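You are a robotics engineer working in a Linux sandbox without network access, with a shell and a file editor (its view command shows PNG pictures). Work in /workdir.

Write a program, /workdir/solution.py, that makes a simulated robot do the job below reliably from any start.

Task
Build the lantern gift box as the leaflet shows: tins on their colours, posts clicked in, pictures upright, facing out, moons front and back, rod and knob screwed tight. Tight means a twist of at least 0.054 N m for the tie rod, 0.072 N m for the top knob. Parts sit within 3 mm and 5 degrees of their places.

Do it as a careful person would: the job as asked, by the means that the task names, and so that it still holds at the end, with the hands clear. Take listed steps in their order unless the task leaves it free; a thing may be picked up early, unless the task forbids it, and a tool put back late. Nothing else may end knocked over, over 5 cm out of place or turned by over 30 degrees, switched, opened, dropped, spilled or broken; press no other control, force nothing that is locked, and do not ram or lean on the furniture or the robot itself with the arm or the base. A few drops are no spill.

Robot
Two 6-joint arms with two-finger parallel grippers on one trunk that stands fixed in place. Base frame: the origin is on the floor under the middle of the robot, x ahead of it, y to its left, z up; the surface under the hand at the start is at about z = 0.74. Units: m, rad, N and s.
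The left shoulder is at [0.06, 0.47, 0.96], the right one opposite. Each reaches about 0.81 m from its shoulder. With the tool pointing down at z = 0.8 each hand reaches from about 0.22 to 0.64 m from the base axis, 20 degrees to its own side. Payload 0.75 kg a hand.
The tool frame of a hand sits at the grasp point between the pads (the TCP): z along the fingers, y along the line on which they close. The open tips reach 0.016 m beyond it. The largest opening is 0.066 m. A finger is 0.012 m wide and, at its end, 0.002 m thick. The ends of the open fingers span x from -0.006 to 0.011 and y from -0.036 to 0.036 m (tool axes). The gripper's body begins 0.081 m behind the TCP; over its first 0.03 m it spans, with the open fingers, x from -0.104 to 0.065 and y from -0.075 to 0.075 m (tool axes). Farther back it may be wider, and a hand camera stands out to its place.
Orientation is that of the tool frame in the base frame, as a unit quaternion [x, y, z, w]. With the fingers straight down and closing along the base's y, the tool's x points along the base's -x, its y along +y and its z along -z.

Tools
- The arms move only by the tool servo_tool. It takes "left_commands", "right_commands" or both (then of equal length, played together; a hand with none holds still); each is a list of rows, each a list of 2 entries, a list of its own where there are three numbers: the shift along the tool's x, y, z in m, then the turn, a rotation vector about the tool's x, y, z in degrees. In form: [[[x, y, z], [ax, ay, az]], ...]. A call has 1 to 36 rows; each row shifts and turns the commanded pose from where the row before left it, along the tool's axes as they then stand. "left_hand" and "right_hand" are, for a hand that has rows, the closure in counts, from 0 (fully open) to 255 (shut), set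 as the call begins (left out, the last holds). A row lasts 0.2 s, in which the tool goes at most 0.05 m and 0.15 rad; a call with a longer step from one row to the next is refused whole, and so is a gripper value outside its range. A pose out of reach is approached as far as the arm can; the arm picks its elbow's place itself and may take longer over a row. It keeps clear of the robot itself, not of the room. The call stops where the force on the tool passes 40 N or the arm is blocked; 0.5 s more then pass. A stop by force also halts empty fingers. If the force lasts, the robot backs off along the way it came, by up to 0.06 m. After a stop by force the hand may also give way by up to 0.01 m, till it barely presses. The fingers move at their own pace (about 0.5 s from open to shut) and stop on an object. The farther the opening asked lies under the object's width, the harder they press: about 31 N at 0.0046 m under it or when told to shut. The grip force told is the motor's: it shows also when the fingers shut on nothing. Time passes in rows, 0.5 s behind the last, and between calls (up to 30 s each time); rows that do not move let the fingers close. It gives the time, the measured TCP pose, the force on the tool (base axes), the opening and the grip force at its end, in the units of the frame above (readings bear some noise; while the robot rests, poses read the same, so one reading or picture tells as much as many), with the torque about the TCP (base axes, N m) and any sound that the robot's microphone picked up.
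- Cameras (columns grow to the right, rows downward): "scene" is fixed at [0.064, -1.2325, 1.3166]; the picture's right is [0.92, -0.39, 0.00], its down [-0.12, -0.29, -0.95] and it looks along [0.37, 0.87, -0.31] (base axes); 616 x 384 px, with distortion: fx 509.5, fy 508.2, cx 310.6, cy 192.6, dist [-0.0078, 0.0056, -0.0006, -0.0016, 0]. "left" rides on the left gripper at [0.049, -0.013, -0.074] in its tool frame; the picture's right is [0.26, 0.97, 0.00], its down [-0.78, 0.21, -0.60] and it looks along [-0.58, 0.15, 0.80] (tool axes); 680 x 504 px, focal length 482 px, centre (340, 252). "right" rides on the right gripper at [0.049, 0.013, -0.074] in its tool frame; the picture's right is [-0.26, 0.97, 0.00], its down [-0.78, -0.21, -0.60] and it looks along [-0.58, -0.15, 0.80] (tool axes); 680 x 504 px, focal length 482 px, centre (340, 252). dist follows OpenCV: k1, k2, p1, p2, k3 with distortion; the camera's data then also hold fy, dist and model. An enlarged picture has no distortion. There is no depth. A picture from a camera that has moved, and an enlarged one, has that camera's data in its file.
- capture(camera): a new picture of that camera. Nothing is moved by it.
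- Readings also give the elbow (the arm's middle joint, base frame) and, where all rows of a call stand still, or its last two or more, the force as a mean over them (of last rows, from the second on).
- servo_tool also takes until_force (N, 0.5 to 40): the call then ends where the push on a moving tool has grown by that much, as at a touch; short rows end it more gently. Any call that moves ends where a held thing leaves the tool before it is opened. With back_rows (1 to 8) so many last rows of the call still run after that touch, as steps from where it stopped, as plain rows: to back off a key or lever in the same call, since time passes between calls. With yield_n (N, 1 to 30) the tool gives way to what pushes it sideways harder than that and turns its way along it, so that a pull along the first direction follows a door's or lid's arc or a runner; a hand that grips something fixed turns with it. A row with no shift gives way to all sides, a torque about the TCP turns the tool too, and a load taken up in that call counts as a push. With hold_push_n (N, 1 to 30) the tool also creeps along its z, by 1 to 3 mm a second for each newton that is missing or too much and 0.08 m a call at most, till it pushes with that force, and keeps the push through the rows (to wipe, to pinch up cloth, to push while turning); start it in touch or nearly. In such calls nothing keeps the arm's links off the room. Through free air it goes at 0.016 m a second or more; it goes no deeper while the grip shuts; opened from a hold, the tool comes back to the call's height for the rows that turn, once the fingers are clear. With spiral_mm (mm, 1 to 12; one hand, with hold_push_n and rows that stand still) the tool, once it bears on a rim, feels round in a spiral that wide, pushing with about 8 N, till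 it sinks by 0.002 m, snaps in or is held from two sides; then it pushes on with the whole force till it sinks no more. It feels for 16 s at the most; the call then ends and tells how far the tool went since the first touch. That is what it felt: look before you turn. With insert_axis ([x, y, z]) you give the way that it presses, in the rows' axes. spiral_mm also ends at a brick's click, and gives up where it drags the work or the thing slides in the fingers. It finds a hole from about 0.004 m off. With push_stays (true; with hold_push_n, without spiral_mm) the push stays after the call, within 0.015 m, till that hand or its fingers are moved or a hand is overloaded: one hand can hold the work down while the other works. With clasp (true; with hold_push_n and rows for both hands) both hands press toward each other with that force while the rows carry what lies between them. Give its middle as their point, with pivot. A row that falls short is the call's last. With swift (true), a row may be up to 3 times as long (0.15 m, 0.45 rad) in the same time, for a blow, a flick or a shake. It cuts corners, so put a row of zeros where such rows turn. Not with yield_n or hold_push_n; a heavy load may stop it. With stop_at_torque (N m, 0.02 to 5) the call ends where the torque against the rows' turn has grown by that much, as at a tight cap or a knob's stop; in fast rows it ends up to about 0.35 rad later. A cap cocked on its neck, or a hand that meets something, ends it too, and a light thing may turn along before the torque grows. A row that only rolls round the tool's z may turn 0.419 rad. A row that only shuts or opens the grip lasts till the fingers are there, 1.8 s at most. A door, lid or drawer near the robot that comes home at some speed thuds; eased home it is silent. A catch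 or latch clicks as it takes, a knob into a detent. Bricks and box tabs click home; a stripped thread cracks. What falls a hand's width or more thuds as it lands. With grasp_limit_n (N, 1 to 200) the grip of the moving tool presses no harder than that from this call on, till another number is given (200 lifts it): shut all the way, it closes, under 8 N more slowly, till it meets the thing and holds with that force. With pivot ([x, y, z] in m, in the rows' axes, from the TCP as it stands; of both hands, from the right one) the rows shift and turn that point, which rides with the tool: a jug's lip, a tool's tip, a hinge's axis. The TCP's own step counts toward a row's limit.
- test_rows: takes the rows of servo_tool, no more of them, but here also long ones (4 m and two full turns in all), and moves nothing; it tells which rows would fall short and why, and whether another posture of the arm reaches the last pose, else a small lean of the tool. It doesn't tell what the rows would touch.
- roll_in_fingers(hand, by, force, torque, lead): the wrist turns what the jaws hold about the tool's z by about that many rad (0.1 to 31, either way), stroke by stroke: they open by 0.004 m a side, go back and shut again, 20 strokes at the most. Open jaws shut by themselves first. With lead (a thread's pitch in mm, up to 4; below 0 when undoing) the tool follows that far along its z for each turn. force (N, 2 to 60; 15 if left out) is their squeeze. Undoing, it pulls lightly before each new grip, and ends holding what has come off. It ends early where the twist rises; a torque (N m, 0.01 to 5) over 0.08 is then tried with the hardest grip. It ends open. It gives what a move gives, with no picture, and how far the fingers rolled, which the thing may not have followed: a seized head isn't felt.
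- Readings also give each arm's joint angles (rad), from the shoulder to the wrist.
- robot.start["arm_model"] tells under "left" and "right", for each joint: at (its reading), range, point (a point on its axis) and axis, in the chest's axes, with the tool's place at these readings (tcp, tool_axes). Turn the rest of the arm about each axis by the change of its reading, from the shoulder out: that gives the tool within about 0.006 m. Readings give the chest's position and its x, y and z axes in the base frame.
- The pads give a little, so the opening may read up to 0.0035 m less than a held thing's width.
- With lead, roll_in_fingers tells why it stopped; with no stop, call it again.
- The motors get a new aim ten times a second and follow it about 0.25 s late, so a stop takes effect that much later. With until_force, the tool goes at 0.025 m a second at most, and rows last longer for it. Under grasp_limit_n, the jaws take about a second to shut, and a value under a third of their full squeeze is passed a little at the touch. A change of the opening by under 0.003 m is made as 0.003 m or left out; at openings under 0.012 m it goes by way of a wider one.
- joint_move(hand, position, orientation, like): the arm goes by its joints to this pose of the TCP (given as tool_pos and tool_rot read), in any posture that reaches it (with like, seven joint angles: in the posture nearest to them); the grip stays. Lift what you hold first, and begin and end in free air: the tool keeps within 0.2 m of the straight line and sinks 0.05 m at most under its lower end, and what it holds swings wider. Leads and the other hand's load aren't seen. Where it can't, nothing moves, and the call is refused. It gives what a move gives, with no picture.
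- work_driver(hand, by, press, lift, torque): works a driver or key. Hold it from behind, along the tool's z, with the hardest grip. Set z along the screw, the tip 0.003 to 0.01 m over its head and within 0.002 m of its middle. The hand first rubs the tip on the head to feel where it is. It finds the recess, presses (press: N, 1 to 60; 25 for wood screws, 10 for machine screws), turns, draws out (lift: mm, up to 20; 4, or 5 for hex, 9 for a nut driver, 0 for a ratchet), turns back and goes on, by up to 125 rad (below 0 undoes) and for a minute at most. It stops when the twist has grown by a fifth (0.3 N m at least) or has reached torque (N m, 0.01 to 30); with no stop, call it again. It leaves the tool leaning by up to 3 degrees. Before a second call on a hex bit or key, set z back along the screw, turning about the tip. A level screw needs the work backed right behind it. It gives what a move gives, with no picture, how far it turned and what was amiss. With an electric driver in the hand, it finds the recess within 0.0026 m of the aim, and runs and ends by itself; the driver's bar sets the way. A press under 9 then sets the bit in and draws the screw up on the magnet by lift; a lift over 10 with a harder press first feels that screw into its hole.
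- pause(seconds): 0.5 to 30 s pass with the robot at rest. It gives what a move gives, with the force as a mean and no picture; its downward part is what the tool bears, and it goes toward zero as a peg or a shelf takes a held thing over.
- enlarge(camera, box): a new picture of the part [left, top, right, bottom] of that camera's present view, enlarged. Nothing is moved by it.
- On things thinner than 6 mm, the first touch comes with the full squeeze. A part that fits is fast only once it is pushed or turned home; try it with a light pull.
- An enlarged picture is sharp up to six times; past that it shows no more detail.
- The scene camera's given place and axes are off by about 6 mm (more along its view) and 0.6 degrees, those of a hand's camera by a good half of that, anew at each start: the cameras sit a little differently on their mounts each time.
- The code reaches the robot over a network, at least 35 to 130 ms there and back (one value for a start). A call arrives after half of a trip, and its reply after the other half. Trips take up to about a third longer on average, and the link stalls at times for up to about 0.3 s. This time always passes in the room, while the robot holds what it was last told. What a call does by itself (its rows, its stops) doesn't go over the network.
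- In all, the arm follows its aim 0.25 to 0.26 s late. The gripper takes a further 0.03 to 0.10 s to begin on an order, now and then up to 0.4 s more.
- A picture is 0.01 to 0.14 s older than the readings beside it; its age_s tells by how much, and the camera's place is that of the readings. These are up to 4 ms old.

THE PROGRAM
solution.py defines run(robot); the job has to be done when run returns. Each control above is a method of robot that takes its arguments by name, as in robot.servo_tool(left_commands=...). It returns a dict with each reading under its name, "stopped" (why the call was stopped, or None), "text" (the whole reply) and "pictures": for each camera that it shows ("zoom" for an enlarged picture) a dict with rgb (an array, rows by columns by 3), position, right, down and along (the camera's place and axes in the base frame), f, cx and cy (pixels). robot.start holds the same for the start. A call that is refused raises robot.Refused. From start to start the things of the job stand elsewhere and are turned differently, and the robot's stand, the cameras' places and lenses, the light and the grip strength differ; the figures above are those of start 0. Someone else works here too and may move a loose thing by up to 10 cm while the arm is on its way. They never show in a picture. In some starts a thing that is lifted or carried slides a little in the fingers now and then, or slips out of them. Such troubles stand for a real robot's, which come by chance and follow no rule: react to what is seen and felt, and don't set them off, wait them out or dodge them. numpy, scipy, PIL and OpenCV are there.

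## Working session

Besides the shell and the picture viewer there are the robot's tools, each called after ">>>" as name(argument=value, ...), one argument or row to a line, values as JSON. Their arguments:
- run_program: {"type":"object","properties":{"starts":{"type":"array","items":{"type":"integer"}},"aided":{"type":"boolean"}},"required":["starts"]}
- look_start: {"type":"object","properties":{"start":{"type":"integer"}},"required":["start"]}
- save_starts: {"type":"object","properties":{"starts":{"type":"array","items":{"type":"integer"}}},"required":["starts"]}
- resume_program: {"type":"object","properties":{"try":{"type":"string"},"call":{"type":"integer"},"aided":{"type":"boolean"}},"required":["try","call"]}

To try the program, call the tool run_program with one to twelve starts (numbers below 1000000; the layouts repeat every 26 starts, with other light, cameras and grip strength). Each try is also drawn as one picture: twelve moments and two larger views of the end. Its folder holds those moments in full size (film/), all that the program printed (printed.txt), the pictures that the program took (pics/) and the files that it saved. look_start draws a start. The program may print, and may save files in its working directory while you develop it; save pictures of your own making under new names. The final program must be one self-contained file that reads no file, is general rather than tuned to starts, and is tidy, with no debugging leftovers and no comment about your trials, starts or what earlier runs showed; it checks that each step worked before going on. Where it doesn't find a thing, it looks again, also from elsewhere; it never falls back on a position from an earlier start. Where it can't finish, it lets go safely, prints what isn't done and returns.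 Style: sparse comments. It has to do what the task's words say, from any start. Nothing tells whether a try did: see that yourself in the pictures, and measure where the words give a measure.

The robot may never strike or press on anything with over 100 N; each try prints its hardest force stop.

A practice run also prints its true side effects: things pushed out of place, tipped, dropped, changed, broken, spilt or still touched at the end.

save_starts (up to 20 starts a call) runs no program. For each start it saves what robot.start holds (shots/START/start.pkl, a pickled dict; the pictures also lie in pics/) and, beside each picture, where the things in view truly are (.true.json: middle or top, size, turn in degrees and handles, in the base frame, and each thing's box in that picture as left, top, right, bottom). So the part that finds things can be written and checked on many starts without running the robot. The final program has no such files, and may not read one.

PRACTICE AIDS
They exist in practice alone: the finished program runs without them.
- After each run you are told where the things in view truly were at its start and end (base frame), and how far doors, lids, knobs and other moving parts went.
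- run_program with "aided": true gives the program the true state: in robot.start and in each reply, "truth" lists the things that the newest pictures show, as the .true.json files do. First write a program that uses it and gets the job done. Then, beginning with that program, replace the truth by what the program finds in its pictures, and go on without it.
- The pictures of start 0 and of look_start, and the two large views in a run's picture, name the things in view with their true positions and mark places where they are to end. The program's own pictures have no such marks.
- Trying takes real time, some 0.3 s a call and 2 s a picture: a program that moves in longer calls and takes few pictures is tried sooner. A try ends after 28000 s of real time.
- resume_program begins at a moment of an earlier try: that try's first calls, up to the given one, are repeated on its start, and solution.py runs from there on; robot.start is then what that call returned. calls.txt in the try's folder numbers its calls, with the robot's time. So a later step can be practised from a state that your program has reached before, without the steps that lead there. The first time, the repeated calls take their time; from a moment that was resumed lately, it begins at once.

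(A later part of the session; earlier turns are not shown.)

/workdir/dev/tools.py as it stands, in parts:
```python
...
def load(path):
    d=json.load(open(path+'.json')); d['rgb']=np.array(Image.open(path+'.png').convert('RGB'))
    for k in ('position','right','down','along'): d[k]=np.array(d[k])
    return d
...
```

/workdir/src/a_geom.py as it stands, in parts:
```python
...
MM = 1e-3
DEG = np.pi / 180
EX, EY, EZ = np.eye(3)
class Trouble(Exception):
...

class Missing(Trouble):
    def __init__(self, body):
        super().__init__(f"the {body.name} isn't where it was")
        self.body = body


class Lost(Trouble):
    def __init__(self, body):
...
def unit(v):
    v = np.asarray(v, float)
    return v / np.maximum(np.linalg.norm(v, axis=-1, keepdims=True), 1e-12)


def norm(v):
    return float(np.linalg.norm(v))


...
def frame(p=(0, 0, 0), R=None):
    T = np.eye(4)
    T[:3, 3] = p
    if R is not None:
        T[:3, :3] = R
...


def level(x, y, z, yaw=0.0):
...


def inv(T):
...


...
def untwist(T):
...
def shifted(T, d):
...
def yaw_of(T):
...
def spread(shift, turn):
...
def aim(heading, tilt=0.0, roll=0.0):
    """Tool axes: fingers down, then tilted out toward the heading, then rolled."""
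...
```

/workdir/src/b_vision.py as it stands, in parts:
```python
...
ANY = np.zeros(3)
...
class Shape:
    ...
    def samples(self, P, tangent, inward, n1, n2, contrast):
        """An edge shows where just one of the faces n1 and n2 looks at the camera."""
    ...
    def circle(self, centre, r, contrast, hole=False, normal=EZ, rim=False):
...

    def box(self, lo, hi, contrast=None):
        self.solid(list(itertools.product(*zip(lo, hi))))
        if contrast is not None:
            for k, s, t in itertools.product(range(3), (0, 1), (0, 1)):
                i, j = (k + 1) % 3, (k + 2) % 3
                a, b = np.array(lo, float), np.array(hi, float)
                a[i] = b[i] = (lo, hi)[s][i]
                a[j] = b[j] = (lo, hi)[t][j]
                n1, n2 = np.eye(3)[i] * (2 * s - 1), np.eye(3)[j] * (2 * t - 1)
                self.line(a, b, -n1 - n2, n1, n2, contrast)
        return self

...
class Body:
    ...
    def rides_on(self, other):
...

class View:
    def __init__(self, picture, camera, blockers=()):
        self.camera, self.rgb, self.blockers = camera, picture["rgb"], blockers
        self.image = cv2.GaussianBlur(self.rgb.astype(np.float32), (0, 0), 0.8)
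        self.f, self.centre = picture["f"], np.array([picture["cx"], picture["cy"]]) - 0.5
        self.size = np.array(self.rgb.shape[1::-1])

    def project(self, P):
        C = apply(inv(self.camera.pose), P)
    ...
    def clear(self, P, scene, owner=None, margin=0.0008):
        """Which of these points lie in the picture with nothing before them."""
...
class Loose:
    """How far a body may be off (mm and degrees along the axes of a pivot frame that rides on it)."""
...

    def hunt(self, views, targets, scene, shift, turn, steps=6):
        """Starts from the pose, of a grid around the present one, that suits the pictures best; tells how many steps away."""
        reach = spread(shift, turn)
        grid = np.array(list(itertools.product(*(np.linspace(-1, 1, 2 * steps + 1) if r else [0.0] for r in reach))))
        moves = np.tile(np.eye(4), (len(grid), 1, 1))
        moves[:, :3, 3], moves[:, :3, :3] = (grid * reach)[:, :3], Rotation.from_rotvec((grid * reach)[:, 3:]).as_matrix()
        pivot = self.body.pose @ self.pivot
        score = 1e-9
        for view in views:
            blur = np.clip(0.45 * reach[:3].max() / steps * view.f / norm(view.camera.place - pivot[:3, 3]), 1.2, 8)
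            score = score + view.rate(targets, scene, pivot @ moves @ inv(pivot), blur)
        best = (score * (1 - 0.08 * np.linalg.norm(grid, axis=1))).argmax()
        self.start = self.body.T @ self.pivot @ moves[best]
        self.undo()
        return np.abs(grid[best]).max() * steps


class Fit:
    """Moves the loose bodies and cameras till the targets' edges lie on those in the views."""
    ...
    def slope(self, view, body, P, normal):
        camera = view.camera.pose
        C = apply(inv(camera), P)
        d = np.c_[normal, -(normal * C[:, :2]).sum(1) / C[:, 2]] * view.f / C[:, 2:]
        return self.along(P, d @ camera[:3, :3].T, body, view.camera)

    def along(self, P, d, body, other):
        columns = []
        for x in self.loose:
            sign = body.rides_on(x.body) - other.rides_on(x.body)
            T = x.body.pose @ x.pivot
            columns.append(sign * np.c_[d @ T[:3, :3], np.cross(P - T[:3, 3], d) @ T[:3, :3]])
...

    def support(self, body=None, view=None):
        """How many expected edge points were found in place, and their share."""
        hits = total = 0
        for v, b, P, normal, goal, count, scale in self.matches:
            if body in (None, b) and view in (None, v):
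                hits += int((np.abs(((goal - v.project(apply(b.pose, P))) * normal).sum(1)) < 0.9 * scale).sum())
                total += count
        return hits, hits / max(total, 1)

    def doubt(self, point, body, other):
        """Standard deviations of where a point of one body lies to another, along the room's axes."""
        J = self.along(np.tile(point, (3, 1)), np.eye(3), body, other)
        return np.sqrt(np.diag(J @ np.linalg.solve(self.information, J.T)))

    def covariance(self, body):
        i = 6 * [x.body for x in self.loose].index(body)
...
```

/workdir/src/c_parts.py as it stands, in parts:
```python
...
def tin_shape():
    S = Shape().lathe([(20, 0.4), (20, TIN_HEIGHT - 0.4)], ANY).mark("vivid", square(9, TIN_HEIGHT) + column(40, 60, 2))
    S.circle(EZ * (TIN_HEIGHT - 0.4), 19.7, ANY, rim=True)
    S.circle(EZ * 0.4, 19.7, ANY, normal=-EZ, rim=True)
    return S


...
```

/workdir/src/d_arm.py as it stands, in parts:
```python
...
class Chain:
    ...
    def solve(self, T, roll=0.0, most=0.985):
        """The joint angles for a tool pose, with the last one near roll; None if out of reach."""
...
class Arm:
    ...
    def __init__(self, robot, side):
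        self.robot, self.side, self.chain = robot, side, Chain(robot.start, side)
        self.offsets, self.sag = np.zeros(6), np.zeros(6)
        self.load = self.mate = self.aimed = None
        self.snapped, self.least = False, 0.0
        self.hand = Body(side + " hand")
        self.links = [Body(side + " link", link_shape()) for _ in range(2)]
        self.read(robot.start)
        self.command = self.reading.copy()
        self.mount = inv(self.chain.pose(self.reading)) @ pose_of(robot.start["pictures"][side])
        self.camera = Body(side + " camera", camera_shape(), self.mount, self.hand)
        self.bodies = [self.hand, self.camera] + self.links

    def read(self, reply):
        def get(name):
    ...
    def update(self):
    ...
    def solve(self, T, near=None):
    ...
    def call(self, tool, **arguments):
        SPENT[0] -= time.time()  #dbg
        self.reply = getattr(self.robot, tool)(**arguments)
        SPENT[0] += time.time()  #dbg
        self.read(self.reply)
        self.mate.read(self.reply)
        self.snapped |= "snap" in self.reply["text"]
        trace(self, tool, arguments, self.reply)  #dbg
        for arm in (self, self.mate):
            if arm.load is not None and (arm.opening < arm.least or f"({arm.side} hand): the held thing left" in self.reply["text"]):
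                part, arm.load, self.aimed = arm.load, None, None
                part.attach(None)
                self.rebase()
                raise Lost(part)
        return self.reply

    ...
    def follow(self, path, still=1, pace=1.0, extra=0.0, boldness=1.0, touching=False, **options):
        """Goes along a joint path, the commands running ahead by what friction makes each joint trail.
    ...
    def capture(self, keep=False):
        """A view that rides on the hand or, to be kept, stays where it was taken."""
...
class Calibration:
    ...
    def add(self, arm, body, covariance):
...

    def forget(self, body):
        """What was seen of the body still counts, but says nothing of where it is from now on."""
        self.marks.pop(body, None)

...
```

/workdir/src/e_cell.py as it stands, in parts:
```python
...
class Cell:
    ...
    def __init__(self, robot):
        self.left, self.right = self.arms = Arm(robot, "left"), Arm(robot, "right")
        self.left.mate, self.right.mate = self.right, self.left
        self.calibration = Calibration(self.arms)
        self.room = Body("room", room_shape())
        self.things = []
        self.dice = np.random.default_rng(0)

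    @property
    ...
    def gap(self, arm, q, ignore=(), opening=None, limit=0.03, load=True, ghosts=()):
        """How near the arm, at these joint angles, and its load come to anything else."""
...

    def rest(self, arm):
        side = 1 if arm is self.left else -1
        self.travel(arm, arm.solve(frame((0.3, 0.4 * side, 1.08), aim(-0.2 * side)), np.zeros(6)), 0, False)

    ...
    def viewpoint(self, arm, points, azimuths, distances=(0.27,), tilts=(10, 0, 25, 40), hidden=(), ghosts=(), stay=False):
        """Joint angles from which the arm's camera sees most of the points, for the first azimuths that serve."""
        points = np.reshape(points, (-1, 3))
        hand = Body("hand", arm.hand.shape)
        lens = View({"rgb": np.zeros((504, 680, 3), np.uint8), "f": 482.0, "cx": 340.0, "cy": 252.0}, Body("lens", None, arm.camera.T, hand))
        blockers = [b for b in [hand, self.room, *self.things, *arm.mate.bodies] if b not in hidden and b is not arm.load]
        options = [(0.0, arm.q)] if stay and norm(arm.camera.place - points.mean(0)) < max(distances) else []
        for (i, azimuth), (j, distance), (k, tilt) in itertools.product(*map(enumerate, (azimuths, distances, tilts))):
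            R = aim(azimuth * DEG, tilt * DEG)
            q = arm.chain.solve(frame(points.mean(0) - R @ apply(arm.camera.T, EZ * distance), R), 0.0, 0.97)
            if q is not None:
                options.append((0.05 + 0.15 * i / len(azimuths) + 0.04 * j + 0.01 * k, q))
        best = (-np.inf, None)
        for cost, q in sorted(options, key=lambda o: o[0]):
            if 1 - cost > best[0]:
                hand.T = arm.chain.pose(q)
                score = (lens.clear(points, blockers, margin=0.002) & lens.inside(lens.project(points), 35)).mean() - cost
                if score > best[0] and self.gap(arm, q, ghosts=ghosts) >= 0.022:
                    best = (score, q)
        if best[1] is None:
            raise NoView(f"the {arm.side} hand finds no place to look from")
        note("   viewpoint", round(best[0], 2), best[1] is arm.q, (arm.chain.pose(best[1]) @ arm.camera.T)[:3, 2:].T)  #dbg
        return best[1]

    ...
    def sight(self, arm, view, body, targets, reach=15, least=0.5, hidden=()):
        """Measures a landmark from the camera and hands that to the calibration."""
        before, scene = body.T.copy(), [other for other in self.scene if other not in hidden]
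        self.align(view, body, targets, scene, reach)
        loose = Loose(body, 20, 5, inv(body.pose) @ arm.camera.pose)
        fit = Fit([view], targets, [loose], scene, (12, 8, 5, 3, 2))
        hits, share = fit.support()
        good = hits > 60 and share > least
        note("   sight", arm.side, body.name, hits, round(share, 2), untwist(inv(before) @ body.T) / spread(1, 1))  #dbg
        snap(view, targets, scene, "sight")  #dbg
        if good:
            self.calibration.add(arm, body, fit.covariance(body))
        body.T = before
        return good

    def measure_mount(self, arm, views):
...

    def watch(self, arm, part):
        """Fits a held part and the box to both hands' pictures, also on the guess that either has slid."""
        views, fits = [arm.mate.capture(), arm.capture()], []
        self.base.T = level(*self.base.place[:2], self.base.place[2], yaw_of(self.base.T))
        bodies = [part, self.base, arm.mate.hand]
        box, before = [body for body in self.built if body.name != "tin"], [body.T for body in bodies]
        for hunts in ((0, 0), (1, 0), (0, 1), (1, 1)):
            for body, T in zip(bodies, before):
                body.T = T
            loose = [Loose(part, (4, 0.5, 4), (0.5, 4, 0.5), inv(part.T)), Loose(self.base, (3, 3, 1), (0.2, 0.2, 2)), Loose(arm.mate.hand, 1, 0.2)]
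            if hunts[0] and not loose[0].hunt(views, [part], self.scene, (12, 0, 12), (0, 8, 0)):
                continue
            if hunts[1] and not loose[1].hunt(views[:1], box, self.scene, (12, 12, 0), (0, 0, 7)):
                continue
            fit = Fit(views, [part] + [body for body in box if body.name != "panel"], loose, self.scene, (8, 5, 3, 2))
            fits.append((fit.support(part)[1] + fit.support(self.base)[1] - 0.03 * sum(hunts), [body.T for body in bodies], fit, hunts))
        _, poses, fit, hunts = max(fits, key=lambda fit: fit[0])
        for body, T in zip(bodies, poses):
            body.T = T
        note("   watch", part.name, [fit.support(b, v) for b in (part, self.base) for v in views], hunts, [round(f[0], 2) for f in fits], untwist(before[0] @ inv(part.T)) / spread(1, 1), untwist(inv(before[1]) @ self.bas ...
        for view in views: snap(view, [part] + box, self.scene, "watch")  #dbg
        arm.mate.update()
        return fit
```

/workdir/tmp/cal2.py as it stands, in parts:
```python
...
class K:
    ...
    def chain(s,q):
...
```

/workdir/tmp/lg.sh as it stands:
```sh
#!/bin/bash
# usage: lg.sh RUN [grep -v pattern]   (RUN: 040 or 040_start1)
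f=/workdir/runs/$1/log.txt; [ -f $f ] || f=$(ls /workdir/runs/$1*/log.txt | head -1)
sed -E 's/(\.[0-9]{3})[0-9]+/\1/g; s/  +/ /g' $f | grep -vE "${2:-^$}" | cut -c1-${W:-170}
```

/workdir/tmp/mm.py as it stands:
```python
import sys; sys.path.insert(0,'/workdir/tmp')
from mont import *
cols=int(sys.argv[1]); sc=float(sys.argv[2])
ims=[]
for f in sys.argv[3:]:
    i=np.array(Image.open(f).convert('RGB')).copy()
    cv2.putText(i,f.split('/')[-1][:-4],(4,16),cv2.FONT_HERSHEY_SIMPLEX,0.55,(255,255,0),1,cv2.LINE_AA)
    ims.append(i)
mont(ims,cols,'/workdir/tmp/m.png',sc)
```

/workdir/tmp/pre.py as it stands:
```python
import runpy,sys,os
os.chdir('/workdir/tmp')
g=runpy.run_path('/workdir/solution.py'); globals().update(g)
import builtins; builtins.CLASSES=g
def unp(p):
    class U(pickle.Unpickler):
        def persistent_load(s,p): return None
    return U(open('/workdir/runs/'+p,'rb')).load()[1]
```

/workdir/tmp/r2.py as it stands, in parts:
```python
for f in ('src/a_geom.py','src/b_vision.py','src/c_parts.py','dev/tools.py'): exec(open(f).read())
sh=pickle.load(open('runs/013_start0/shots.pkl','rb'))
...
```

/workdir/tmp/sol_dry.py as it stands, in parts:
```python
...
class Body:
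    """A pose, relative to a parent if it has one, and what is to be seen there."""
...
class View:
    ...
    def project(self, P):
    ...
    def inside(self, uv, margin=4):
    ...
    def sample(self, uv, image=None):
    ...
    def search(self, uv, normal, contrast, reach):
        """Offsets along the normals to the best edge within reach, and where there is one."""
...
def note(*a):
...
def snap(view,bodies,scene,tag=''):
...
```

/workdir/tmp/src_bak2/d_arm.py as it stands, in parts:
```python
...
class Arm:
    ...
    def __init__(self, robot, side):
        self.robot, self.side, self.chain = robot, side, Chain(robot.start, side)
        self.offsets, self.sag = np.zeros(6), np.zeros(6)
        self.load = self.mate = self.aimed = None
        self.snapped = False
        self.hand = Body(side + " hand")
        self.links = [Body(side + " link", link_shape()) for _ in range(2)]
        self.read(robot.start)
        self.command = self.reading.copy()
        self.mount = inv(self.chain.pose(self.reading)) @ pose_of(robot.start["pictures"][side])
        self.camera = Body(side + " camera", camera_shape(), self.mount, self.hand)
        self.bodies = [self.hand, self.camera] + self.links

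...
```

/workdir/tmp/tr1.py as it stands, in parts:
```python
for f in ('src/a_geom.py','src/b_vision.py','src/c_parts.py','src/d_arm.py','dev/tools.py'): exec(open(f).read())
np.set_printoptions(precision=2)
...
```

```bash
cd /workdir && cat > tmp/st.py <<'E'
import re,sys,glob,numpy as np,collections
np.set_printoptions(precision=1,suppress=True,linewidth=200)
S=collections.defaultdict(list)
for r in sys.argv[1:]:
  for f in glob.glob(f'/workdir/runs/{r}_start*/log.txt'):
    step='';n=collections.Counter()
    for l in open(f):
        if ' STEP ' in l: step=re.sub(r'\d|the|orange|green|purple|white','',l.split('STEP')[1]).strip()
        m=re.search(r' seen \[(.*?)\]',l)
        if m: S['seen '+step].append(np.array(m[1].split(),float))
        m=re.search(r'snapped (\w+) (\d+) \[(.*?)\]',l)
        if m: S['snapped '+m[1]].append(np.r_[float(m[2]),np.array(m[3].split(),float)])
        m=re.search(r'confirm (.*?) \((\d+), ([\d.]+)\) \[(.*?)\]',l)
        if m: S['confirm '+m[1]].append(np.r_[float(m[2]),float(m[3])*100,np.array(m[4].split(),float)])
        m=re.search(r'sight (\w+) (\w+) (\d+) ([\d.]+) \[(.*?)\]',l)
        if m:
            n[m[1]]+=1; x=np.array(m[5].split(),float)
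            S[f'sight {m[1]} {m[2]} {min(n[m[1]],8)}'].append(np.r_[float(m[3]),float(m[4])*100,np.linalg.norm(x[:3]),np.linalg.norm(x[3:])])
for k in sorted(S):
    a=np.array(S[k]); print(k,len(a)); print('   ',*[np.percentile(a,p,axis=0) for p in ((0,5,50,95,100) if not k.startswith('sight') else (0,50,90,100))],sep='\n    ' if not k.startswith('sight') else ' ')
E
python tmp/st.py 046 047
```

```text
confirm base 20
   
    [12.   2.8 -0.8 -4.5 -0.8 -0.2 -0.1 -0.1]
    [148.8  37.1  -0.6  -1.1  -0.5  -0.1  -0.1  -0.1]
    [428.5  99.4  -0.    0.    0.1  -0.    0.   -0. ]
    [482.7 100.    4.7   0.8   0.6   0.1   0.2   0.1]
    [496.  100.   11.    2.3   1.4   0.1   0.2   0.7]
confirm knob 7
   
    [74.  57.2 -1.3  0.  -0.3 -0.1 -0.1  0. ]
    [76.4 58.4 -1.3  0.  -0.2 -0.  -0.1  0. ]
    [90.  67.6 -0.9  0.1  0.1  0.1  0.   0. ]
    [96.9 86.3  0.2  0.6  0.4  0.1  0.3  0. ]
    [99.  87.4  0.2  0.8  0.5  0.1  0.3  0. ]
confirm large roof 4
   
    [219.   78.2  -1.8  -0.3  -0.3  -0.2  -0.3  -0.1]
    [219.8  78.2  -1.7  -0.3  -0.2  -0.1  -0.3  -0.1]
    [230.5  80.   -0.6  -0.1   1.   -0.    0.    0. ]
    [256.6  83.    0.1   0.7   1.5   0.3   0.2   0.2]
    [260.   83.3   0.1   0.8   1.5   0.3   0.2   0.3]
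confirm panel 40
   
    [51.  43.6 -2.9 -6.  -0.3 -0.4 -0.7 -0.3]
    [59.  47.5 -2.4 -5.3 -0.2 -0.3 -0.3 -0.3]
    [90.5 72.9  0.8 -1.2 -0.  -0.   0.  -0.1]
    [135.1 100.    4.2   1.6   0.7   0.1   0.2   1. ]
    [137.  100.    6.    5.3   1.    0.4   0.4   1.2]
confirm post 48
   
    [76.  52.1 -1.8 -3.2 -1.  -0.3 -0.2 -1.5]
    [96.  67.5 -1.  -2.1 -0.8 -0.2 -0.1 -1.2]
    [127.   76.5   0.2  -0.3  -0.4  -0.    0.1  -0.5]
    [158.3  85.9   1.7   1.2   0.1   0.2   0.2   0.4]
    [179.   87.2   2.9   1.8   0.2   0.5   0.4   0.9]
confirm rod 12
   
    [50.  84.6 -0.1 -1.6  0.2 -0.2  0.   0. ]
    [53.9 85.2 -0.1 -1.3  0.2 -0.1  0.1 -0. ]
    [69.  88.5  0.4 -0.3  0.3 -0.   0.1  0. ]
    [79.3 92.4  0.9  0.5  0.4  0.1  0.2  0. ]
    [81.  92.9  1.   0.6  0.5  0.1  0.2  0. ]
confirm small roof 3
   
    [247.   85.7  -0.3   0.1   0.2  -0.3  -0.1  -0.1]
    [247.4  85.7  -0.3   0.1   0.3  -0.2  -0.1  -0. ]
    [251.   86.1  -0.2   0.1   0.5   0.    0.1   0. ]
    [261.8  86.5   0.1   0.4   0.8   0.1   0.1   0.1]
    [263.   86.6   0.2   0.5   0.8   0.1   0.1   0.1]
confirm tin 48
   
    [54.  42.2 -1.  -1.4  0.2 -0.2 -0.2  0. ]
    [82.3 74.4 -0.5 -0.7  0.3 -0.1 -0.1  0. ]
    [104.   82.7  -0.   -0.2   0.7   0.    0.   -0. ]
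    [119.   90.6   0.8   0.2   1.3   0.2   0.1  -0. ]
    [122.   92.9   2.    0.2   1.4   0.3   0.1   0. ]
seen large roof 6
   
    [ -1.2  -2.6 -83.7  -4.4   0.1  -0.1]
    [ -1.1  -2.5 -83.7  -4.3   0.1  -0. ]
    [ -0.7  -0.6 -67.7  -1.8   0.5   0.3]
    [ -0.3   0.3 -51.    0.1   0.8   0.4]
    [ -0.2   0.3 -51.    0.2   0.8   0.4]
seen panel 81
   
    [  -4.6   -2.9 -129.7   -1.2   -0.6   -2.1]
    [  -4.1   -1.9 -128.3   -0.9   -0.4   -0.3]
    [  0.5   0.2 -14.2  -0.1   0.5   0. ]
    [ 1.2  1.7 -8.9  0.4  4.7  0.9]
    [ 2.3  3.7 -6.2  0.6  5.9  1.6]
seen small roof 3
   
    [ -0.7  -0.1 -40.   -0.1  -0.7  -0.1]
    [ -0.6  -0.1 -39.9  -0.1  -0.6  -0.1]
    [ -0.1   0.2 -39.3   0.1  -0.5   0.1]
    [  0.1   0.3 -39.2   0.2  -0.    0.2]
    [  0.1   0.4 -39.2   0.2   0.    0.2]
seen tie rod 14
   
    [-0.5 -1.7 -4.  -0.4 -0.2 -0.2]
    [-0.3 -0.8 -3.9 -0.2 -0.2 -0.2]
    [-0.1 -0.1 -3.1  0.1 -0.  -0.1]
    [ 0.5  0.9 -0.5  0.3  0.3  0.2]
    [ 1.2  2.3 -0.4  0.5  0.6  0.2]
seen tin 48
   
    [ -5.3 -14.9 -32.8  -2.5  -5.3  -0.3]
    [ -1.5  -1.9 -14.3  -1.7  -0.1  -0.3]
    [ -0.8   0.1 -14.   -0.2   0.8   0. ]
    [  0.7   1.  -13.6   1.3   2.2   0.4]
    [ 29.8   1.1 -10.8   1.4   2.4   0.4]
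seen top knob 2
   
    [-0.7 -0.4 -4.2  0.   1.7 -0.1]
    [-0.7 -0.4 -4.2  0.   1.7 -0.1]
    [-0.3 -0.2 -4.1  0.2  1.8  0.1]
    [ 0.1  0.  -4.   0.5  1.9  0.3]
    [ 0.1  0.1 -4.   0.5  1.9  0.3]
sight left base 6 14
    [518.   97.    3.9   0.2] [605.5 100.   13.3   0.4] [640.7 100.   20.8   1.4] [652.  100.   26.9   2.1]
sight left base 7 14
    [249.   97.    0.2   0.1] [519.   99.    0.6   0.1] [545.4 100.    0.9   0.3] [579.  100.    3.9   0.3]
sight left base 8 36
    [539.   95.    0.1   0.1] [629.5  98.    0.8   0.2] [665.5 100.    2.1   0.3] [683.  100.    2.7   0.4]
sight left rack 1 18
    [885.   84.    2.1   0.7] [1032.    88.     9.2    3. ] [1126.2   90.    17.5    4.5] [1219.    90.    19.7    4.8]
sight left rack 2 18
    [897.   69.    1.8   0.1] [1010.    78.5    4.9    0.4] [1068.6   80.3    9.7    0.7] [1090.   81.   12.    1.]
sight left rack 3 18
    [858.   64.    0.4   0.1] [1082.    80.     0.8    0.1] [1138.2   86.     1.5    0.3] [1192.    88.     3.2    0.5]
sight left rack 4 18
    [1084.    82.     0.7    0.1] [1154.    85.5    1.3    0.2] [1192.    89.     1.9    0.5] [1211.    90.     2.2    0.5]
sight left rack 5 18
    [1051.    86.     0.2    0. ] [1113.5   89.     0.5    0.1] [1151.3   91.3    0.9    0.2] [1157.    92.     1.2    0.3]
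sight right base 1 16
    [368.   93.    2.3   2.6] [529.5  98.    7.4   3.2] [578.   99.   20.1   4.4] [598.  100.   22.8   5.9]
sight right base 2 16
    [599.   98.    1.    0.1] [628.5 100.    3.7   0.4] [641.5 100.    9.5   0.7] [671.  100.   21.5   0.8]
sight right base 3 16
    [588.   99.    0.2   0.1] [607.  100.    0.7   0.3] [633.  100.    2.5   0.4] [661.  100.    2.7   0.5]
sight right base 4 16
    [65.  10.   0.1  0.1] [612.   98.    0.7   0.1] [645.   99.   10.5   1.3] [678.   99.   22.5   5.7]
sight right base 5 16
    [82.  15.   0.1  0. ] [632.5  99.    0.4   0.1] [661.  100.   10.4   0.9] [672.  100.   25.4   2.7]
sight right base 6 13
    [553.   86.    0.9   0.2] [648.   99.    3.7   0.3] [661.8 100.    8.2   0.6] [666.  100.   12.3   1. ]
sight right base 7 13
    [585.   99.    0.2   0.1] [610.   99.    0.5   0.3] [629.  100.    1.    0.3] [660.  100.    1.4   0.4]
sight right base 8 10
    [613.   98.    0.3   0.1] [629.   99.    1.3   0.2] [655.6 100.    7.    0.5] [661.  100.    9.3   0.8]
snapped True 48
   
    [  8.   -3.1  -3.  -16.   -0.4  -0.4  -1.4]
    [  8.   -2.4  -1.7 -14.9  -0.4  -0.1  -1.1]
    [ 13.   -0.4  -0.3 -14.1   0.    0.2  -0.3]
    [ 18.    1.6   1.2 -13.    0.4   1.2   0.3]
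    [ 18.    2.2   2.4 -12.9   0.7   1.3   0.6]
```

```bash
cd /workdir && ls runs/047_start68/*.jpg | head -40; ls runs/047_start56/pics | head -40
```

```text
runs/047_start68/s0003_1_sight.jpg
runs/047_start68/s0005_2_sight.jpg
runs/047_start68/s0007_3_sight.jpg
runs/047_start68/s0009_4_sight.jpg
runs/047_start68/s0011_5_sight.jpg
runs/047_start68/s0016_6_sight.jpg
runs/047_start68/s0018_7_sight.jpg
runs/047_start68/s0020_8_sight.jpg
runs/047_start68/s0022_9_sight.jpg
runs/047_start68/s0024_10_sight.jpg
runs/047_start68/s0028_11_sight.jpg
runs/047_start68/s0030_12_sight.jpg
runs/047_start68/s0035_13_roof.jpg
runs/047_start68/s0035_14_roof.jpg
runs/047_start68/s0035_15_roof.jpg
runs/047_start68/s0035_16_roof.jpg
runs/047_start68/s0038_17_take.jpg
runs/047_start68/s0051_18_sight.jpg
runs/047_start68/s0053_19_sight.jpg
runs/047_start68/s0056_20_sight.jpg
runs/047_start68/s0058_21_sight.jpg
runs/047_start68/s0062_22_take.jpg
runs/047_start68/s0080_23_sight.jpg
runs/047_start68/s0082_24_sight.jpg
runs/047_start68/s0085_25_sight.jpg
runs/047_start68/s0087_26_sight.jpg
runs/047_start68/s0091_27_take.jpg
runs/047_start68/s0110_28_sight.jpg
runs/047_start68/s0112_29_sight.jpg
runs/047_start68/s0115_30_sight.jpg
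runs/047_start68/s0117_31_sight.jpg
runs/047_start68/s0120_32_take.jpg
runs/047_start68/s0128_33_watch.jpg
runs/047_start68/s0128_34_watch.jpg
runs/047_start68/s0138_35_watch.jpg
runs/047_start68/s0138_36_watch.jpg
runs/047_start68/s0144_37_take.jpg
runs/047_start68/s0152_38_watch.jpg
runs/047_start68/s0152_39_watch.jpg
runs/047_start68/s0162_40_watch.jpg
000_left.json
000_left.png
000_right.json
000_right.png
000_scene.json
000_scene.png
004_left.json
004_left.png
006_left.json
006_left.png
009_left.json
009_left.png
011_left.json
011_left.png
014_left.json
014_left.png
015_left.json
015_left.png
```

```bash
cd /workdir && python tmp/mm.py 3 1.0 runs/047_start68/s0120_32_take.jpg runs/047_start68/s0128_33_watch.jpg runs/047_start68/s0128_34_watch.jpg runs/047_start68/s0152_38_watch.jpg runs/047_start68/s0152_39_watch.jpg runs/047_start56/pics/011_left.png; W=220 tmp/lg.sh 047_start68 'viewpoint|sight|SAVED' | sed -n '/STEP 2/,/STEP 4/p'
```

```text
[117] STEP 2 the orange tin
[117] choose tin (7, 7.0, 87) pick z [ 0.08 -0.04 -1. ] at [ 0. 0. 72.]
[120] confirm tin (104, 0.852) [-0.05 0.25 0.46 0.12 -0.08 -0. ]
[121] settle 1 [0.39 0.02 0.66] [-0.24 -0.07 -0.03]
[122] settle 0 [ 0.79 0.15 -0.38] [-0.17 -0.08 -0.1 ]
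[123] gripped 38.4 [ 0.49 -0.09 0.45 0. 0.02 0. ]
[124] lean toward [-0.72 0.7 -0. ]
 [ 0.05 -0.12 0.99]]
[128] watch tin [(45, 0.523), (58, 0.320), (201, 0.930), (231, 0.970)] (1, 0) [1.29, 1.31] [ 5.72 -0.18 -0.71 -0.13 -5.26 0.02] [-0.71 -0.16 0.56 0.02 0.02 -0.12]
[132] settle 3 [-1.74 1.11 0.9 ] [ 0.59 -0.05 -0.34]
[133] push [-4.5 0. -4. 0. 10. 0. ] [0. 0. 0.] -> [-2.88 0.26 -4.72 -0.16 9.82 -0.26] [-4.9 8.1 35.7]
[134] push [ 0. 0. -4.5 0. 10. 0. ] [ 1.2 0. -1.5] -> [ 20.53 -8.58 -24.64 -1.86 6.14 -0.09] [-4.9 12.3 24.8]
[135] push [ 0. 0. -8. 0. -2. 0.] [ 0.8 0. -3. ] -> [ 35.52 -15.82 -42.69 -2.24 -8.96 0.24] [-6.7 16.7 9.3]
[136] push [ 0. 0. -14. 0. 0. 0.] [ 0. 0. -2.] -> [ 28.49 -14.52 -44.96 -2.02 -5.77 0.28] [0.7 1.9 5.5]
[138] watch tin [(9, 0.3), (37, 0.262), (213, 0.858), (344, 0.845)] (1, 1) [0.51, 0.46, 0.96, 1.06] [ 6.72 0.07 11.69 -0.06 0.48 0.01] [ 3.12 -6.68 -0.12 0.02 0.08 0.54]
[138] seen [ 29.76 -14.86 -32.81 -1.79 -5.34 -0.26]
[141] STEP 3 the green tin
[141] choose tin (9, 7.0, 86) pick z [ 0.08 -0.04 -1. ] at [ 0. 0. 72.]
[144] confirm tin (103, 0.880) [-0.13 -0.14 0.72 0.19 0.08 -0. ]
[145] settle 1 [-0.6 -0.21 -0.92] [-0.25 0.09 -0.11]
[146] settle 0 [-1.03 0.04 -0.86] [-0. 0.16 -0.05]
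[147] gripped 38.4 [ 0.38 0.23 0.15 -0.07 0.11 -0.2 ]
[148] lean toward [-0.02 1. 0. ]
 [ 0.23 -0.19 0.92]]
[152] watch tin [(94, 0.776), (139, 0.739), (492, 0.919), (173, 0.905)] (1, 0) [1.35, 1.64] [ 1.48 0.31 1.15 0.42 -8.02 -0.07] [-0.35 0.68 0.13 -0.05 -0.02 -0.14]
[156] settle 3 [ -9.32 8.01 -10.13] [ 1.68 1.04 -0.58]
[157] push [-4.5 0. -4. 0. 10. 0. ] [0. 0. 0.] -> [-4.24 0.41 -9.15 0.26 9.52 0.08] [-2.3 4. 2.1]
[158] push [ 0. 0. -4.5 0. 10. 0. ] [ 1.2 0. -1.5] -> [ 0.45 -3.41 -9.14 0.14 9.55 -0.29] [ 2.8 -3.7 6. ]
[159] push [ 0. 0. -8. 0. -2. 0.] [ 0.8 0. -3. ] -> [ 0.83 -2.14 -9.26 0.33 -2.42 -0.15] [-0.8 4.6 8.4]
[160] push [ 0. 0. -14. 0. 0. 0.] [ 0. 0. -2.] -> [ -5.65 -2.13 -10.77 -0.11 1.09 -0.05] [ 4.3 -4.7 6.3]
[162] watch tin [(21, 0.323), (27, 0.162), (447, 0.914), (121, 0.733)] (0, 0) [1.08, 1.08] [-0.61 -0.51 0.2 -0.04 0.61 0.03] [ 0.14 0.02 -0.06 0.01 0.02 0.02]
[162] seen [ -5.31 -2.29 -10.78 -0.66 1.49 -0.04]
[165] STEP 4 the purple tin
```

View /workdir/tmp/m.png

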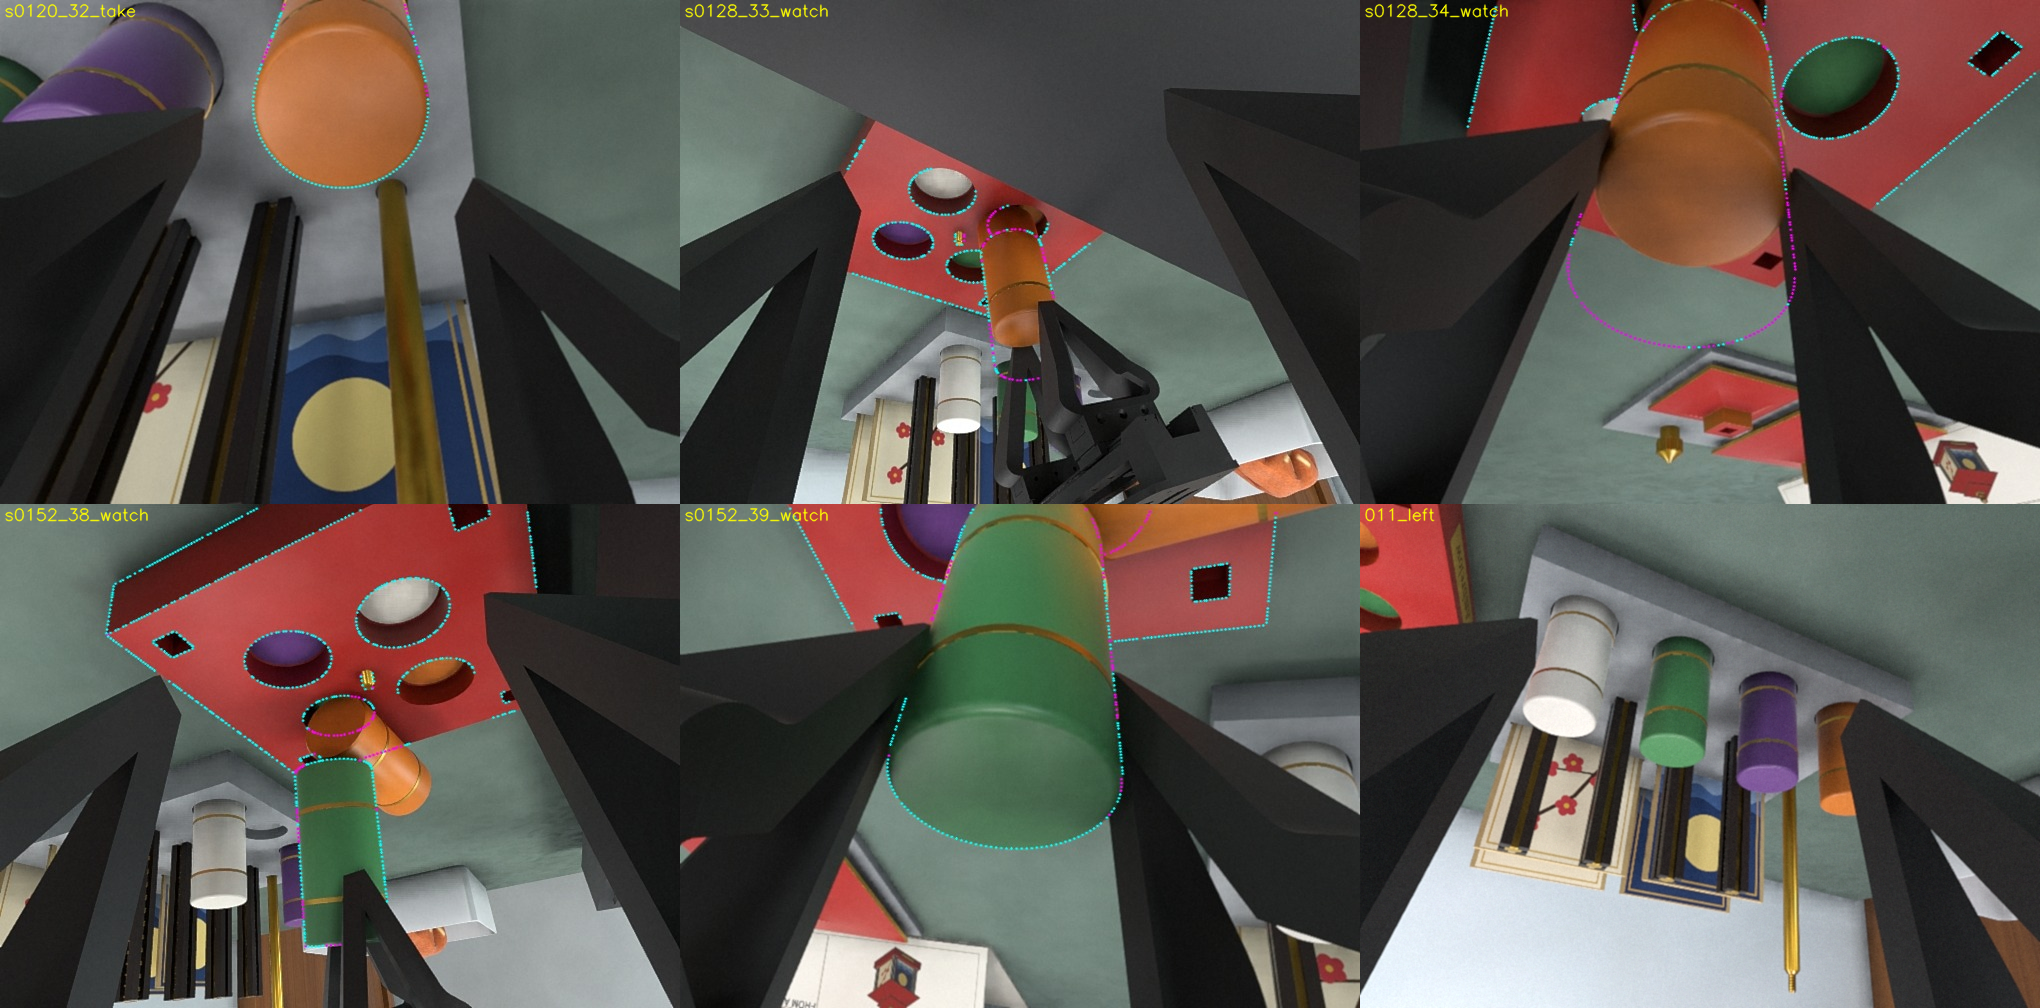

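```bash
cd /workdir && python tmp/r1.py; grep -h "STEP 17" -B0 runs/04[67]*/log.txt | wc -l; for f in runs/047_start{65,67,50,60}; do ls $f | grep -v jpg | tr '\n' ' '; echo; done
```

```text
0 [522. 248.] 0 1.022 [(-35, 5), (-15, 5), (0, 0)]
1 [536. 256.] 2 1.034 [(-45, 20), (-30, 0), (-10, 0)]
2 [535. 269.] 5 1.019 [(-45, 5), (-25, 5), (-10, 0)]
3 [528. 245.] 0 1.034 [(-40, 15), (-20, 15), (-5, 0)]
4 [517. 258.] 3 1.0 [(-30, 0), (-10, 0), (0, 0)]
5 [518. 250.] 1 1.011 [(-30, 10), (-10, 5), (0, 0)]
6 [536. 153.] 3 1.071 [(-55, 95), (-45, 30), (-30, 5)]
7 [524. 153.] 3 1.052 [(-40, 95), (-35, 20), (-20, 0)]
8 [525. 254.] -2 1.034 [(-40, 0), (-20, 0), (0, 0)]
9 [516. 243.] -2 1.023 [(-30, 10), (-10, 5), (0, 0)]
10 [530. 260.] 0 1.032 [(-40, 10), (-20, 15), (-5, 0)]
11 [530. 160.] 0 1.07 [(-45, 90), (-40, 15), (-20, 10)]
12 [542. 161.] 3 1.076 [(-60, 90), (-55, 5), (-35, 5)]
13 [540. 159.] 6 1.06 [(-55, 90), (-50, 20), (-30, 15)]
14 [547. 156.] -4 1.115 [(-60, 95), (-55, 25), (-35, 20)]
15 [540. 205.] 0 1.066 [(-55, 45), (-40, 10), (-20, 10)]
16 [530. 210.] 0 1.048 [(-45, 40), (-30, 5), (-10, 5)]
17 [522. 253.] -2 1.029 [(-35, 5), (-15, 0), (0, 0)]
18 [532. 260.] 1 1.032 [(-45, 0), (-25, 0), (-5, 0)]
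19 [529. 253.] -3 1.043 [(-40, 10), (-20, 10), (-5, 0)]
20 [530. 210.] 0 1.048 [(-45, 40), (-30, 5), (-10, 5)]
21 [520. 257.] -3 1.027 [(-30, 10), (-15, 0), (0, 0)]
22 [548. 198.] 0 1.081 [(-65, 50), (-50, 10), (-30, 5)]
23 [530. 160.] 0 1.071 [(-45, 90), (-40, 15), (-20, 15)]
24 [529. 251.] 6 1.009 [(-40, 15), (-20, 15), (-5, 0)]
25 [531. 161.] 1 1.067 [(-45, 90), (-40, 20), (-20, 15)]
5
calls.txt film film.png log.txt pics printed.txt solution.py step1.pkl step10.pkl step11.pkl step12.pkl step13.pkl step14.pkl step15.pkl step16.pkl step17.pkl step18.pkl step2.pkl step3.pkl step4.pkl step5.pkl step6.pkl step7.pkl step8.pkl step9.pkl trace.pkl 
calls.txt film film.png log.txt pics printed.txt solution.py step1.pkl step10.pkl step11.pkl step12.pkl step13.pkl step2.pkl step3.pkl step4.pkl step5.pkl step6.pkl step7.pkl step8.pkl step9.pkl trace.pkl 
calls.txt film film.png log.txt pics printed.txt solution.py step1.pkl step10.pkl step11.pkl step2.pkl step3.pkl step4.pkl step5.pkl step6.pkl step7.pkl step8.pkl step9.pkl trace.pkl 
calls.txt film film.png log.txt pics printed.txt solution.py step1.pkl step10.pkl step11.pkl step12.pkl step13.pkl step14.pkl step2.pkl step3.pkl step4.pkl step5.pkl step6.pkl step7.pkl step8.pkl step9.pkl trace.pkl 
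```

```bash
cd /workdir && cp -r src tmp/src_bak3 && cat > tmp/ring.py <<'E'
exec(open('/workdir/tmp/pre.py').read())
import glob,json
from PIL import Image
rows=[]
for run in ('047_start68','047_start65','047_start67'):
    job=unp(run+'/step1.pkl'); files=sorted(glob.glob(f'/workdir/runs/{run}/pics/*_left.png'))[1:6]
    for f,s in zip(files,job.calibration.sightings):
        j=json.load(open(f[:-3]+'json')); pic=dict(rgb=np.array(Image.open(f).convert('RGB')),f=j.get('f',482),cx=j.get('cx',340),cy=j.get('cy',252))
        cam=Body('c',None,s[3]); v=View(pic,cam); v.image=pic['rgb'].astype(np.float32)
        for t in job.tins[1:]:
            c=t.T[:3,3]; d=unit((cam.place-c)*[1,1,0]); z=np.arange(10,84,.25)
            P=c+d*.02+np.outer(z*MM,EZ); uv=v.project(P)
            if not v.inside(uv).all(): continue
            p=v.sample(uv[None])[0]; g=(p[:,0]-p[:,2])/(p.sum(1)+1); rows.append(g-np.median(g))
g=np.median(rows,0); print(len(rows)); print([(float(a),round(float(b),2)) for a,b in zip(z,g) if b>.03])
E
python tmp/ring.py; cat runs/047_start68/pics/004_left.json
```

```text
45
[(20.0, 0.03), (20.25, 0.05), (20.5, 0.07), (20.75, 0.09), (21.0, 0.1), (21.25, 0.11), (21.5, 0.11), (21.75, 0.12), (22.0, 0.13), (22.25, 0.14), (22.5, 0.15), (22.75, 0.16), (23.0, 0.15), (23.25, 0.15), (23.5, 0.13), (23.75, 0.12), (24.0, 0.1), (24.25, 0.09), (24.5, 0.07), (24.75, 0.06), (25.0, 0.05), (25.25, 0.04), (62.75, 0.05), (63.0, 0.06), (63.25, 0.08), (63.5, 0.09), (63.75, 0.11), (64.0, 0.11), (64.25, 0.13), (64.5, 0.14), (64.75, 0.14), (65.0, 0.15), (65.25, 0.14), (65.5, 0.12), (65.75, 0.12), (66.0, 0.11), (66.25, 0.09), (66.5, 0.07), (66.75, 0.05), (67.0, 0.04), (67.25, 0.03)]
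{"position": [0.2925, 0.2583, 1.1207], "right": [0.1798, 0.9834, 0.0256], "down": [0.792, -0.1601, 0.5892], "along": [0.5836, -0.0857, -0.8075], "f": 482.1, "cx": 340.0, "cy": 252.0, "age_s": 0.025}
```

```bash
cd /workdir && python - <<'E'
import re
def sub(f,a,b,n=1):
    s=open(f).read(); assert s.count(a)>=1,(f,a); assert n==0 or s.count(a)==n,(f,a,s.count(a)); open(f,'w').write(s.replace(a,b))
def between(f,a,b,new):
    s=open(f).read(); i=s.index(a); j=s.index(b,i) if b else len(s); open(f,'w').write(s[:i]+new+s[j:])

between('src/a_geom.py','class Missing','# -----','''class Missing(Trouble):
    def __init__(self, body, what="isn't where it was"):
        super().__init__(f"the {body.name} {what}")
        self.body = body


''')
f='src/b_vision.py'
sub(f,'''    def box(self, lo, hi''','''    def band(self, r, z0, z1):
        t = np.linspace(0, 2 * np.pi, 120, endpoint=False)
        out = np.c_[np.cos(t), np.sin(t), 0 * t]
        for z, inward in ((z0, EZ), (z1, -EZ)):
            self.samples(r * out + EZ * z, np.cross(EZ, out), inward, out, ANY, ANY)
        return self

    def box(self, lo, hi''')
sub(f,'''    def doubt(self, point, body, other):
        """Standard deviations of where a point of one body lies to another, along the room's axes."""
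        J = self.along(np.tile(point, (3, 1)), np.eye(3), body, other)
        return np.sqrt(np.diag(J @ np.linalg.solve(self.information, J.T)))

''','')
sub(f,'''        return self.along(P, d @ camera[:3, :3].T, body, view.camera)

    def along(self, P, d, body, other):
        columns = []
        for x in self.loose:
            sign = body.rides_on(x.body) - other.rides_on(x.body)
''','''        d, columns = d @ camera[:3, :3].T, []
        for x in self.loose:
            sign = body.rides_on(x.body) - view.camera.rides_on(x.body)
''')
sub(f,'''    def support(self, body=None, view=None):''','''    def support(self, bodies=None, view=None):''')
sub(f,'''            if body in (None, b) and view in (None, v):''','''            if (bodies is None or b in bodies) and view in (None, v):''')
sub(f,'''    def hunt(self, views, targets, scene, shift, turn, steps=6):
        """Starts from the pose, of a grid around the present one, that suits the pictures best; tells how many steps away."""
        reach = spread(shift, turn)
''','''    def hunt(self, views, targets, scene, shift, turn, steps=6, about=(0, 0, 0)):
        """Starts from the pose, of a grid around the present one, that suits the pictures best; tells if that is another."""
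        reach = spread(shift, turn)
''')
sub(f,'''        moves[:, :3, 3], moves[:, :3, :3] = (grid * reach)[:, :3], Rotation.from_rotvec((grid * reach)[:, 3:]).as_matrix()
''','''        moves[:, :3, 3] = (grid * reach)[:, :3] + np.array(about) * MM
        moves[:, :3, :3] = Rotation.from_rotvec((grid * reach)[:, 3:]).as_matrix()
''')
sub(f,'''        return np.abs(grid[best]).max() * steps''','''        return not np.allclose(moves[best], np.eye(4))''')
sub(f,'''class View:''','''class Part(Body):
    """Something to build in. Once taken, it has a grip (the tool's pose on it) and a goal (its pose on the base)."""

    def __init__(self, name, shape, width, slot=None, rack=None):
        self.slot = None if slot is None else frame(np.array(slot) * MM)
        super().__init__(name, shape, self.slot, rack)
        self.width = width * MM
        self.grip = self.goal = self.origin = None
        self.fast, self.turned, self.drags = False, 0.0, []


class View:''')

f='src/c_parts.py'
sub(f,'''    S.circle(EZ * 0.4, 19.7, ANY, normal=-EZ, rim=True)
    return S
''','''    S.circle(EZ * 0.4, 19.7, ANY, normal=-EZ, rim=True)
    return S.band(20.1, 21.2, 23.4).band(20.1, 63.3, 65.5)
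''')

f='src/d_arm.py'
sub(f,'''        self.snapped, self.least = False, 0.0
''','''        self.snapped = False
''')
sub(f,'''        self.reply = getattr(self.robot, tool)(**arguments)
''','''        try:
            self.reply = getattr(self.robot, tool)(**arguments)
        except self.robot.Refused as refusal:
            raise Trouble(f"the robot refused a move ({refusal})") from None
''')
sub(f,'''(arm.opening < arm.least or''','''(arm.opening < 0.4 * arm.load.width or''')
sub(f,'''raise Lost(part)''','''raise Missing(part, "slipped from the fingers")''')
sub(f,'''    def forget(self, body):''','''    def count(self, arm, body):
        return sum(sighting[0] is arm and sighting[2] is self.marks.get(body) for sighting in self.sightings)

    def forget(self, body):''')

f='src/e_cell.py'
sub(f,'''        self.dice = np.random.default_rng(0)
''','''        self.dice, self.stray = np.random.default_rng(0), 0.0
''')
sub(f,'''            R = aim(azimuth * DEG, tilt * DEG)
''','''            R = aim((azimuth + self.stray) * DEG, tilt * DEG)
''')
sub(f,'''    def rest(self, arm):''','''    def back_off(self, arm):
        """Lifts the hand, and what it holds, straight up till it is clear."""
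        path = [arm.q]
        while len(path) < 22 and self.gap(arm, path[-1], arm.mate.bodies) < 0.011:
            q = arm.chain.solve(shifted(arm.pose, EZ * 0.01 * len(path)), arm.q[5], 0.99)
            if q is None:
                break
            path.append(q)
        if len(path) > 1:
            arm.follow(path[1:], still=2)

    def rest(self, arm):''')
sub(f,'''        if good:
            self.calibration.add(arm, body, fit.covariance(body))
        body.T = before
        return good
''','''        moved = norm(body.place - before[:3, 3]) > (np.inf, 0.03, 0.008)[min(self.calibration.count(arm, body), 2)]
        if good and not moved:
            self.calibration.add(arm, body, fit.covariance(body))
        body.T = before
        if good and moved:
            raise Missing(body)
        return good
''')
between(f,'    def watch(',None,'''    def watch(self, arm, part):
        """Fits a held part and the box to both hands' pictures, also on the guess that either has slid."""
        views, fits, base = [arm.mate.capture(), arm.capture()], [], self.base
        self.calibration.forget(base)
        base.T = level(*base.place, yaw_of(base.T))
        bodies, box = [part, base, arm.mate.hand], [body for body in self.built if body.name not in ("tin", "panel")]
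        before = [body.T for body in bodies]
        for n, (shift, turn, steps, about) in enumerate([(0, 0, 0, 0), ((8, 0, 8), (0, 6, 0), 6, 0), ((16, 0, 16), (0, 21, 0), 10, (0, 0, 9.6)),
                                                         ((14, 14, 0), (0, 0, 7), 7, 0)]):
            for body, T in zip(bodies, before if n < 3 else max(fits, key=lambda fit: fit[0])[1]):
                body.T = T
            loose = [Loose(part, (4, 0.5, 4), (0.5, 4, 0.5), inv(part.T)), Loose(base, (3, 3, 1), (0.2, 0.2, 2)), Loose(arm.mate.hand, 1, 0.2)]
            hunted, seen, targets = (loose[0], views, [part]) if n < 3 else (loose[1], views[:1], box)
            if n == 0 or hunted.hunt(seen, targets, self.scene, shift, turn, steps, about):
                fit = Fit(views, [part] + box, loose, self.scene, (8, 5, 3, 2))
                fits.append((fit.support([part])[1] + fit.support(box)[1] - 0.02 * n, [body.T for body in bodies], fit, n))
        _, poses, fit, n = max(fits, key=lambda fit: fit[0])
        hits, share = fit.support(box)
        found = share > 0.3 or hits < 60 * share
        for body, T in zip(bodies, poses if found else before):
            body.T = T
        note("   watch", part.name, [fit.support(b, v) for b in ([part], box) for v in views], n, [round(f[0], 2) for f in fits], untwist(before[0] @ inv(part.T)) / spread(1, 1), untwist(inv(before[1]) @ self.base.T) / spread(1, 1))  #dbg
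        for view in views: snap(view, [part] + box, self.scene, "watch")  #dbg
        arm.mate.update()
        if not found:
            raise Missing(base)
''')
E
grep -n "Lost\|\.least\|support(" src/*.py dev/dry.py dev/aided.py | grep -v "support()" | cut -c1-160
```

```text
src/b_vision.py:412:    def support(self, bodies=None, view=None):
src/e_cell.py:258:                fits.append((fit.support([part])[1] + fit.support(box)[1] - 0.02 * n, [body.T for body in bodies], fit, n))
src/e_cell.py:260:        hits, share = fit.support(box)
src/e_cell.py:264:        note("   watch", part.name, [fit.support(b, v) for b in ([part], box) for v in views], n, [round(f[0], 2) for f in fits], untwist(befo
src/g_job.py:131:        arm.load, arm.least = part, 0.4 * width
```

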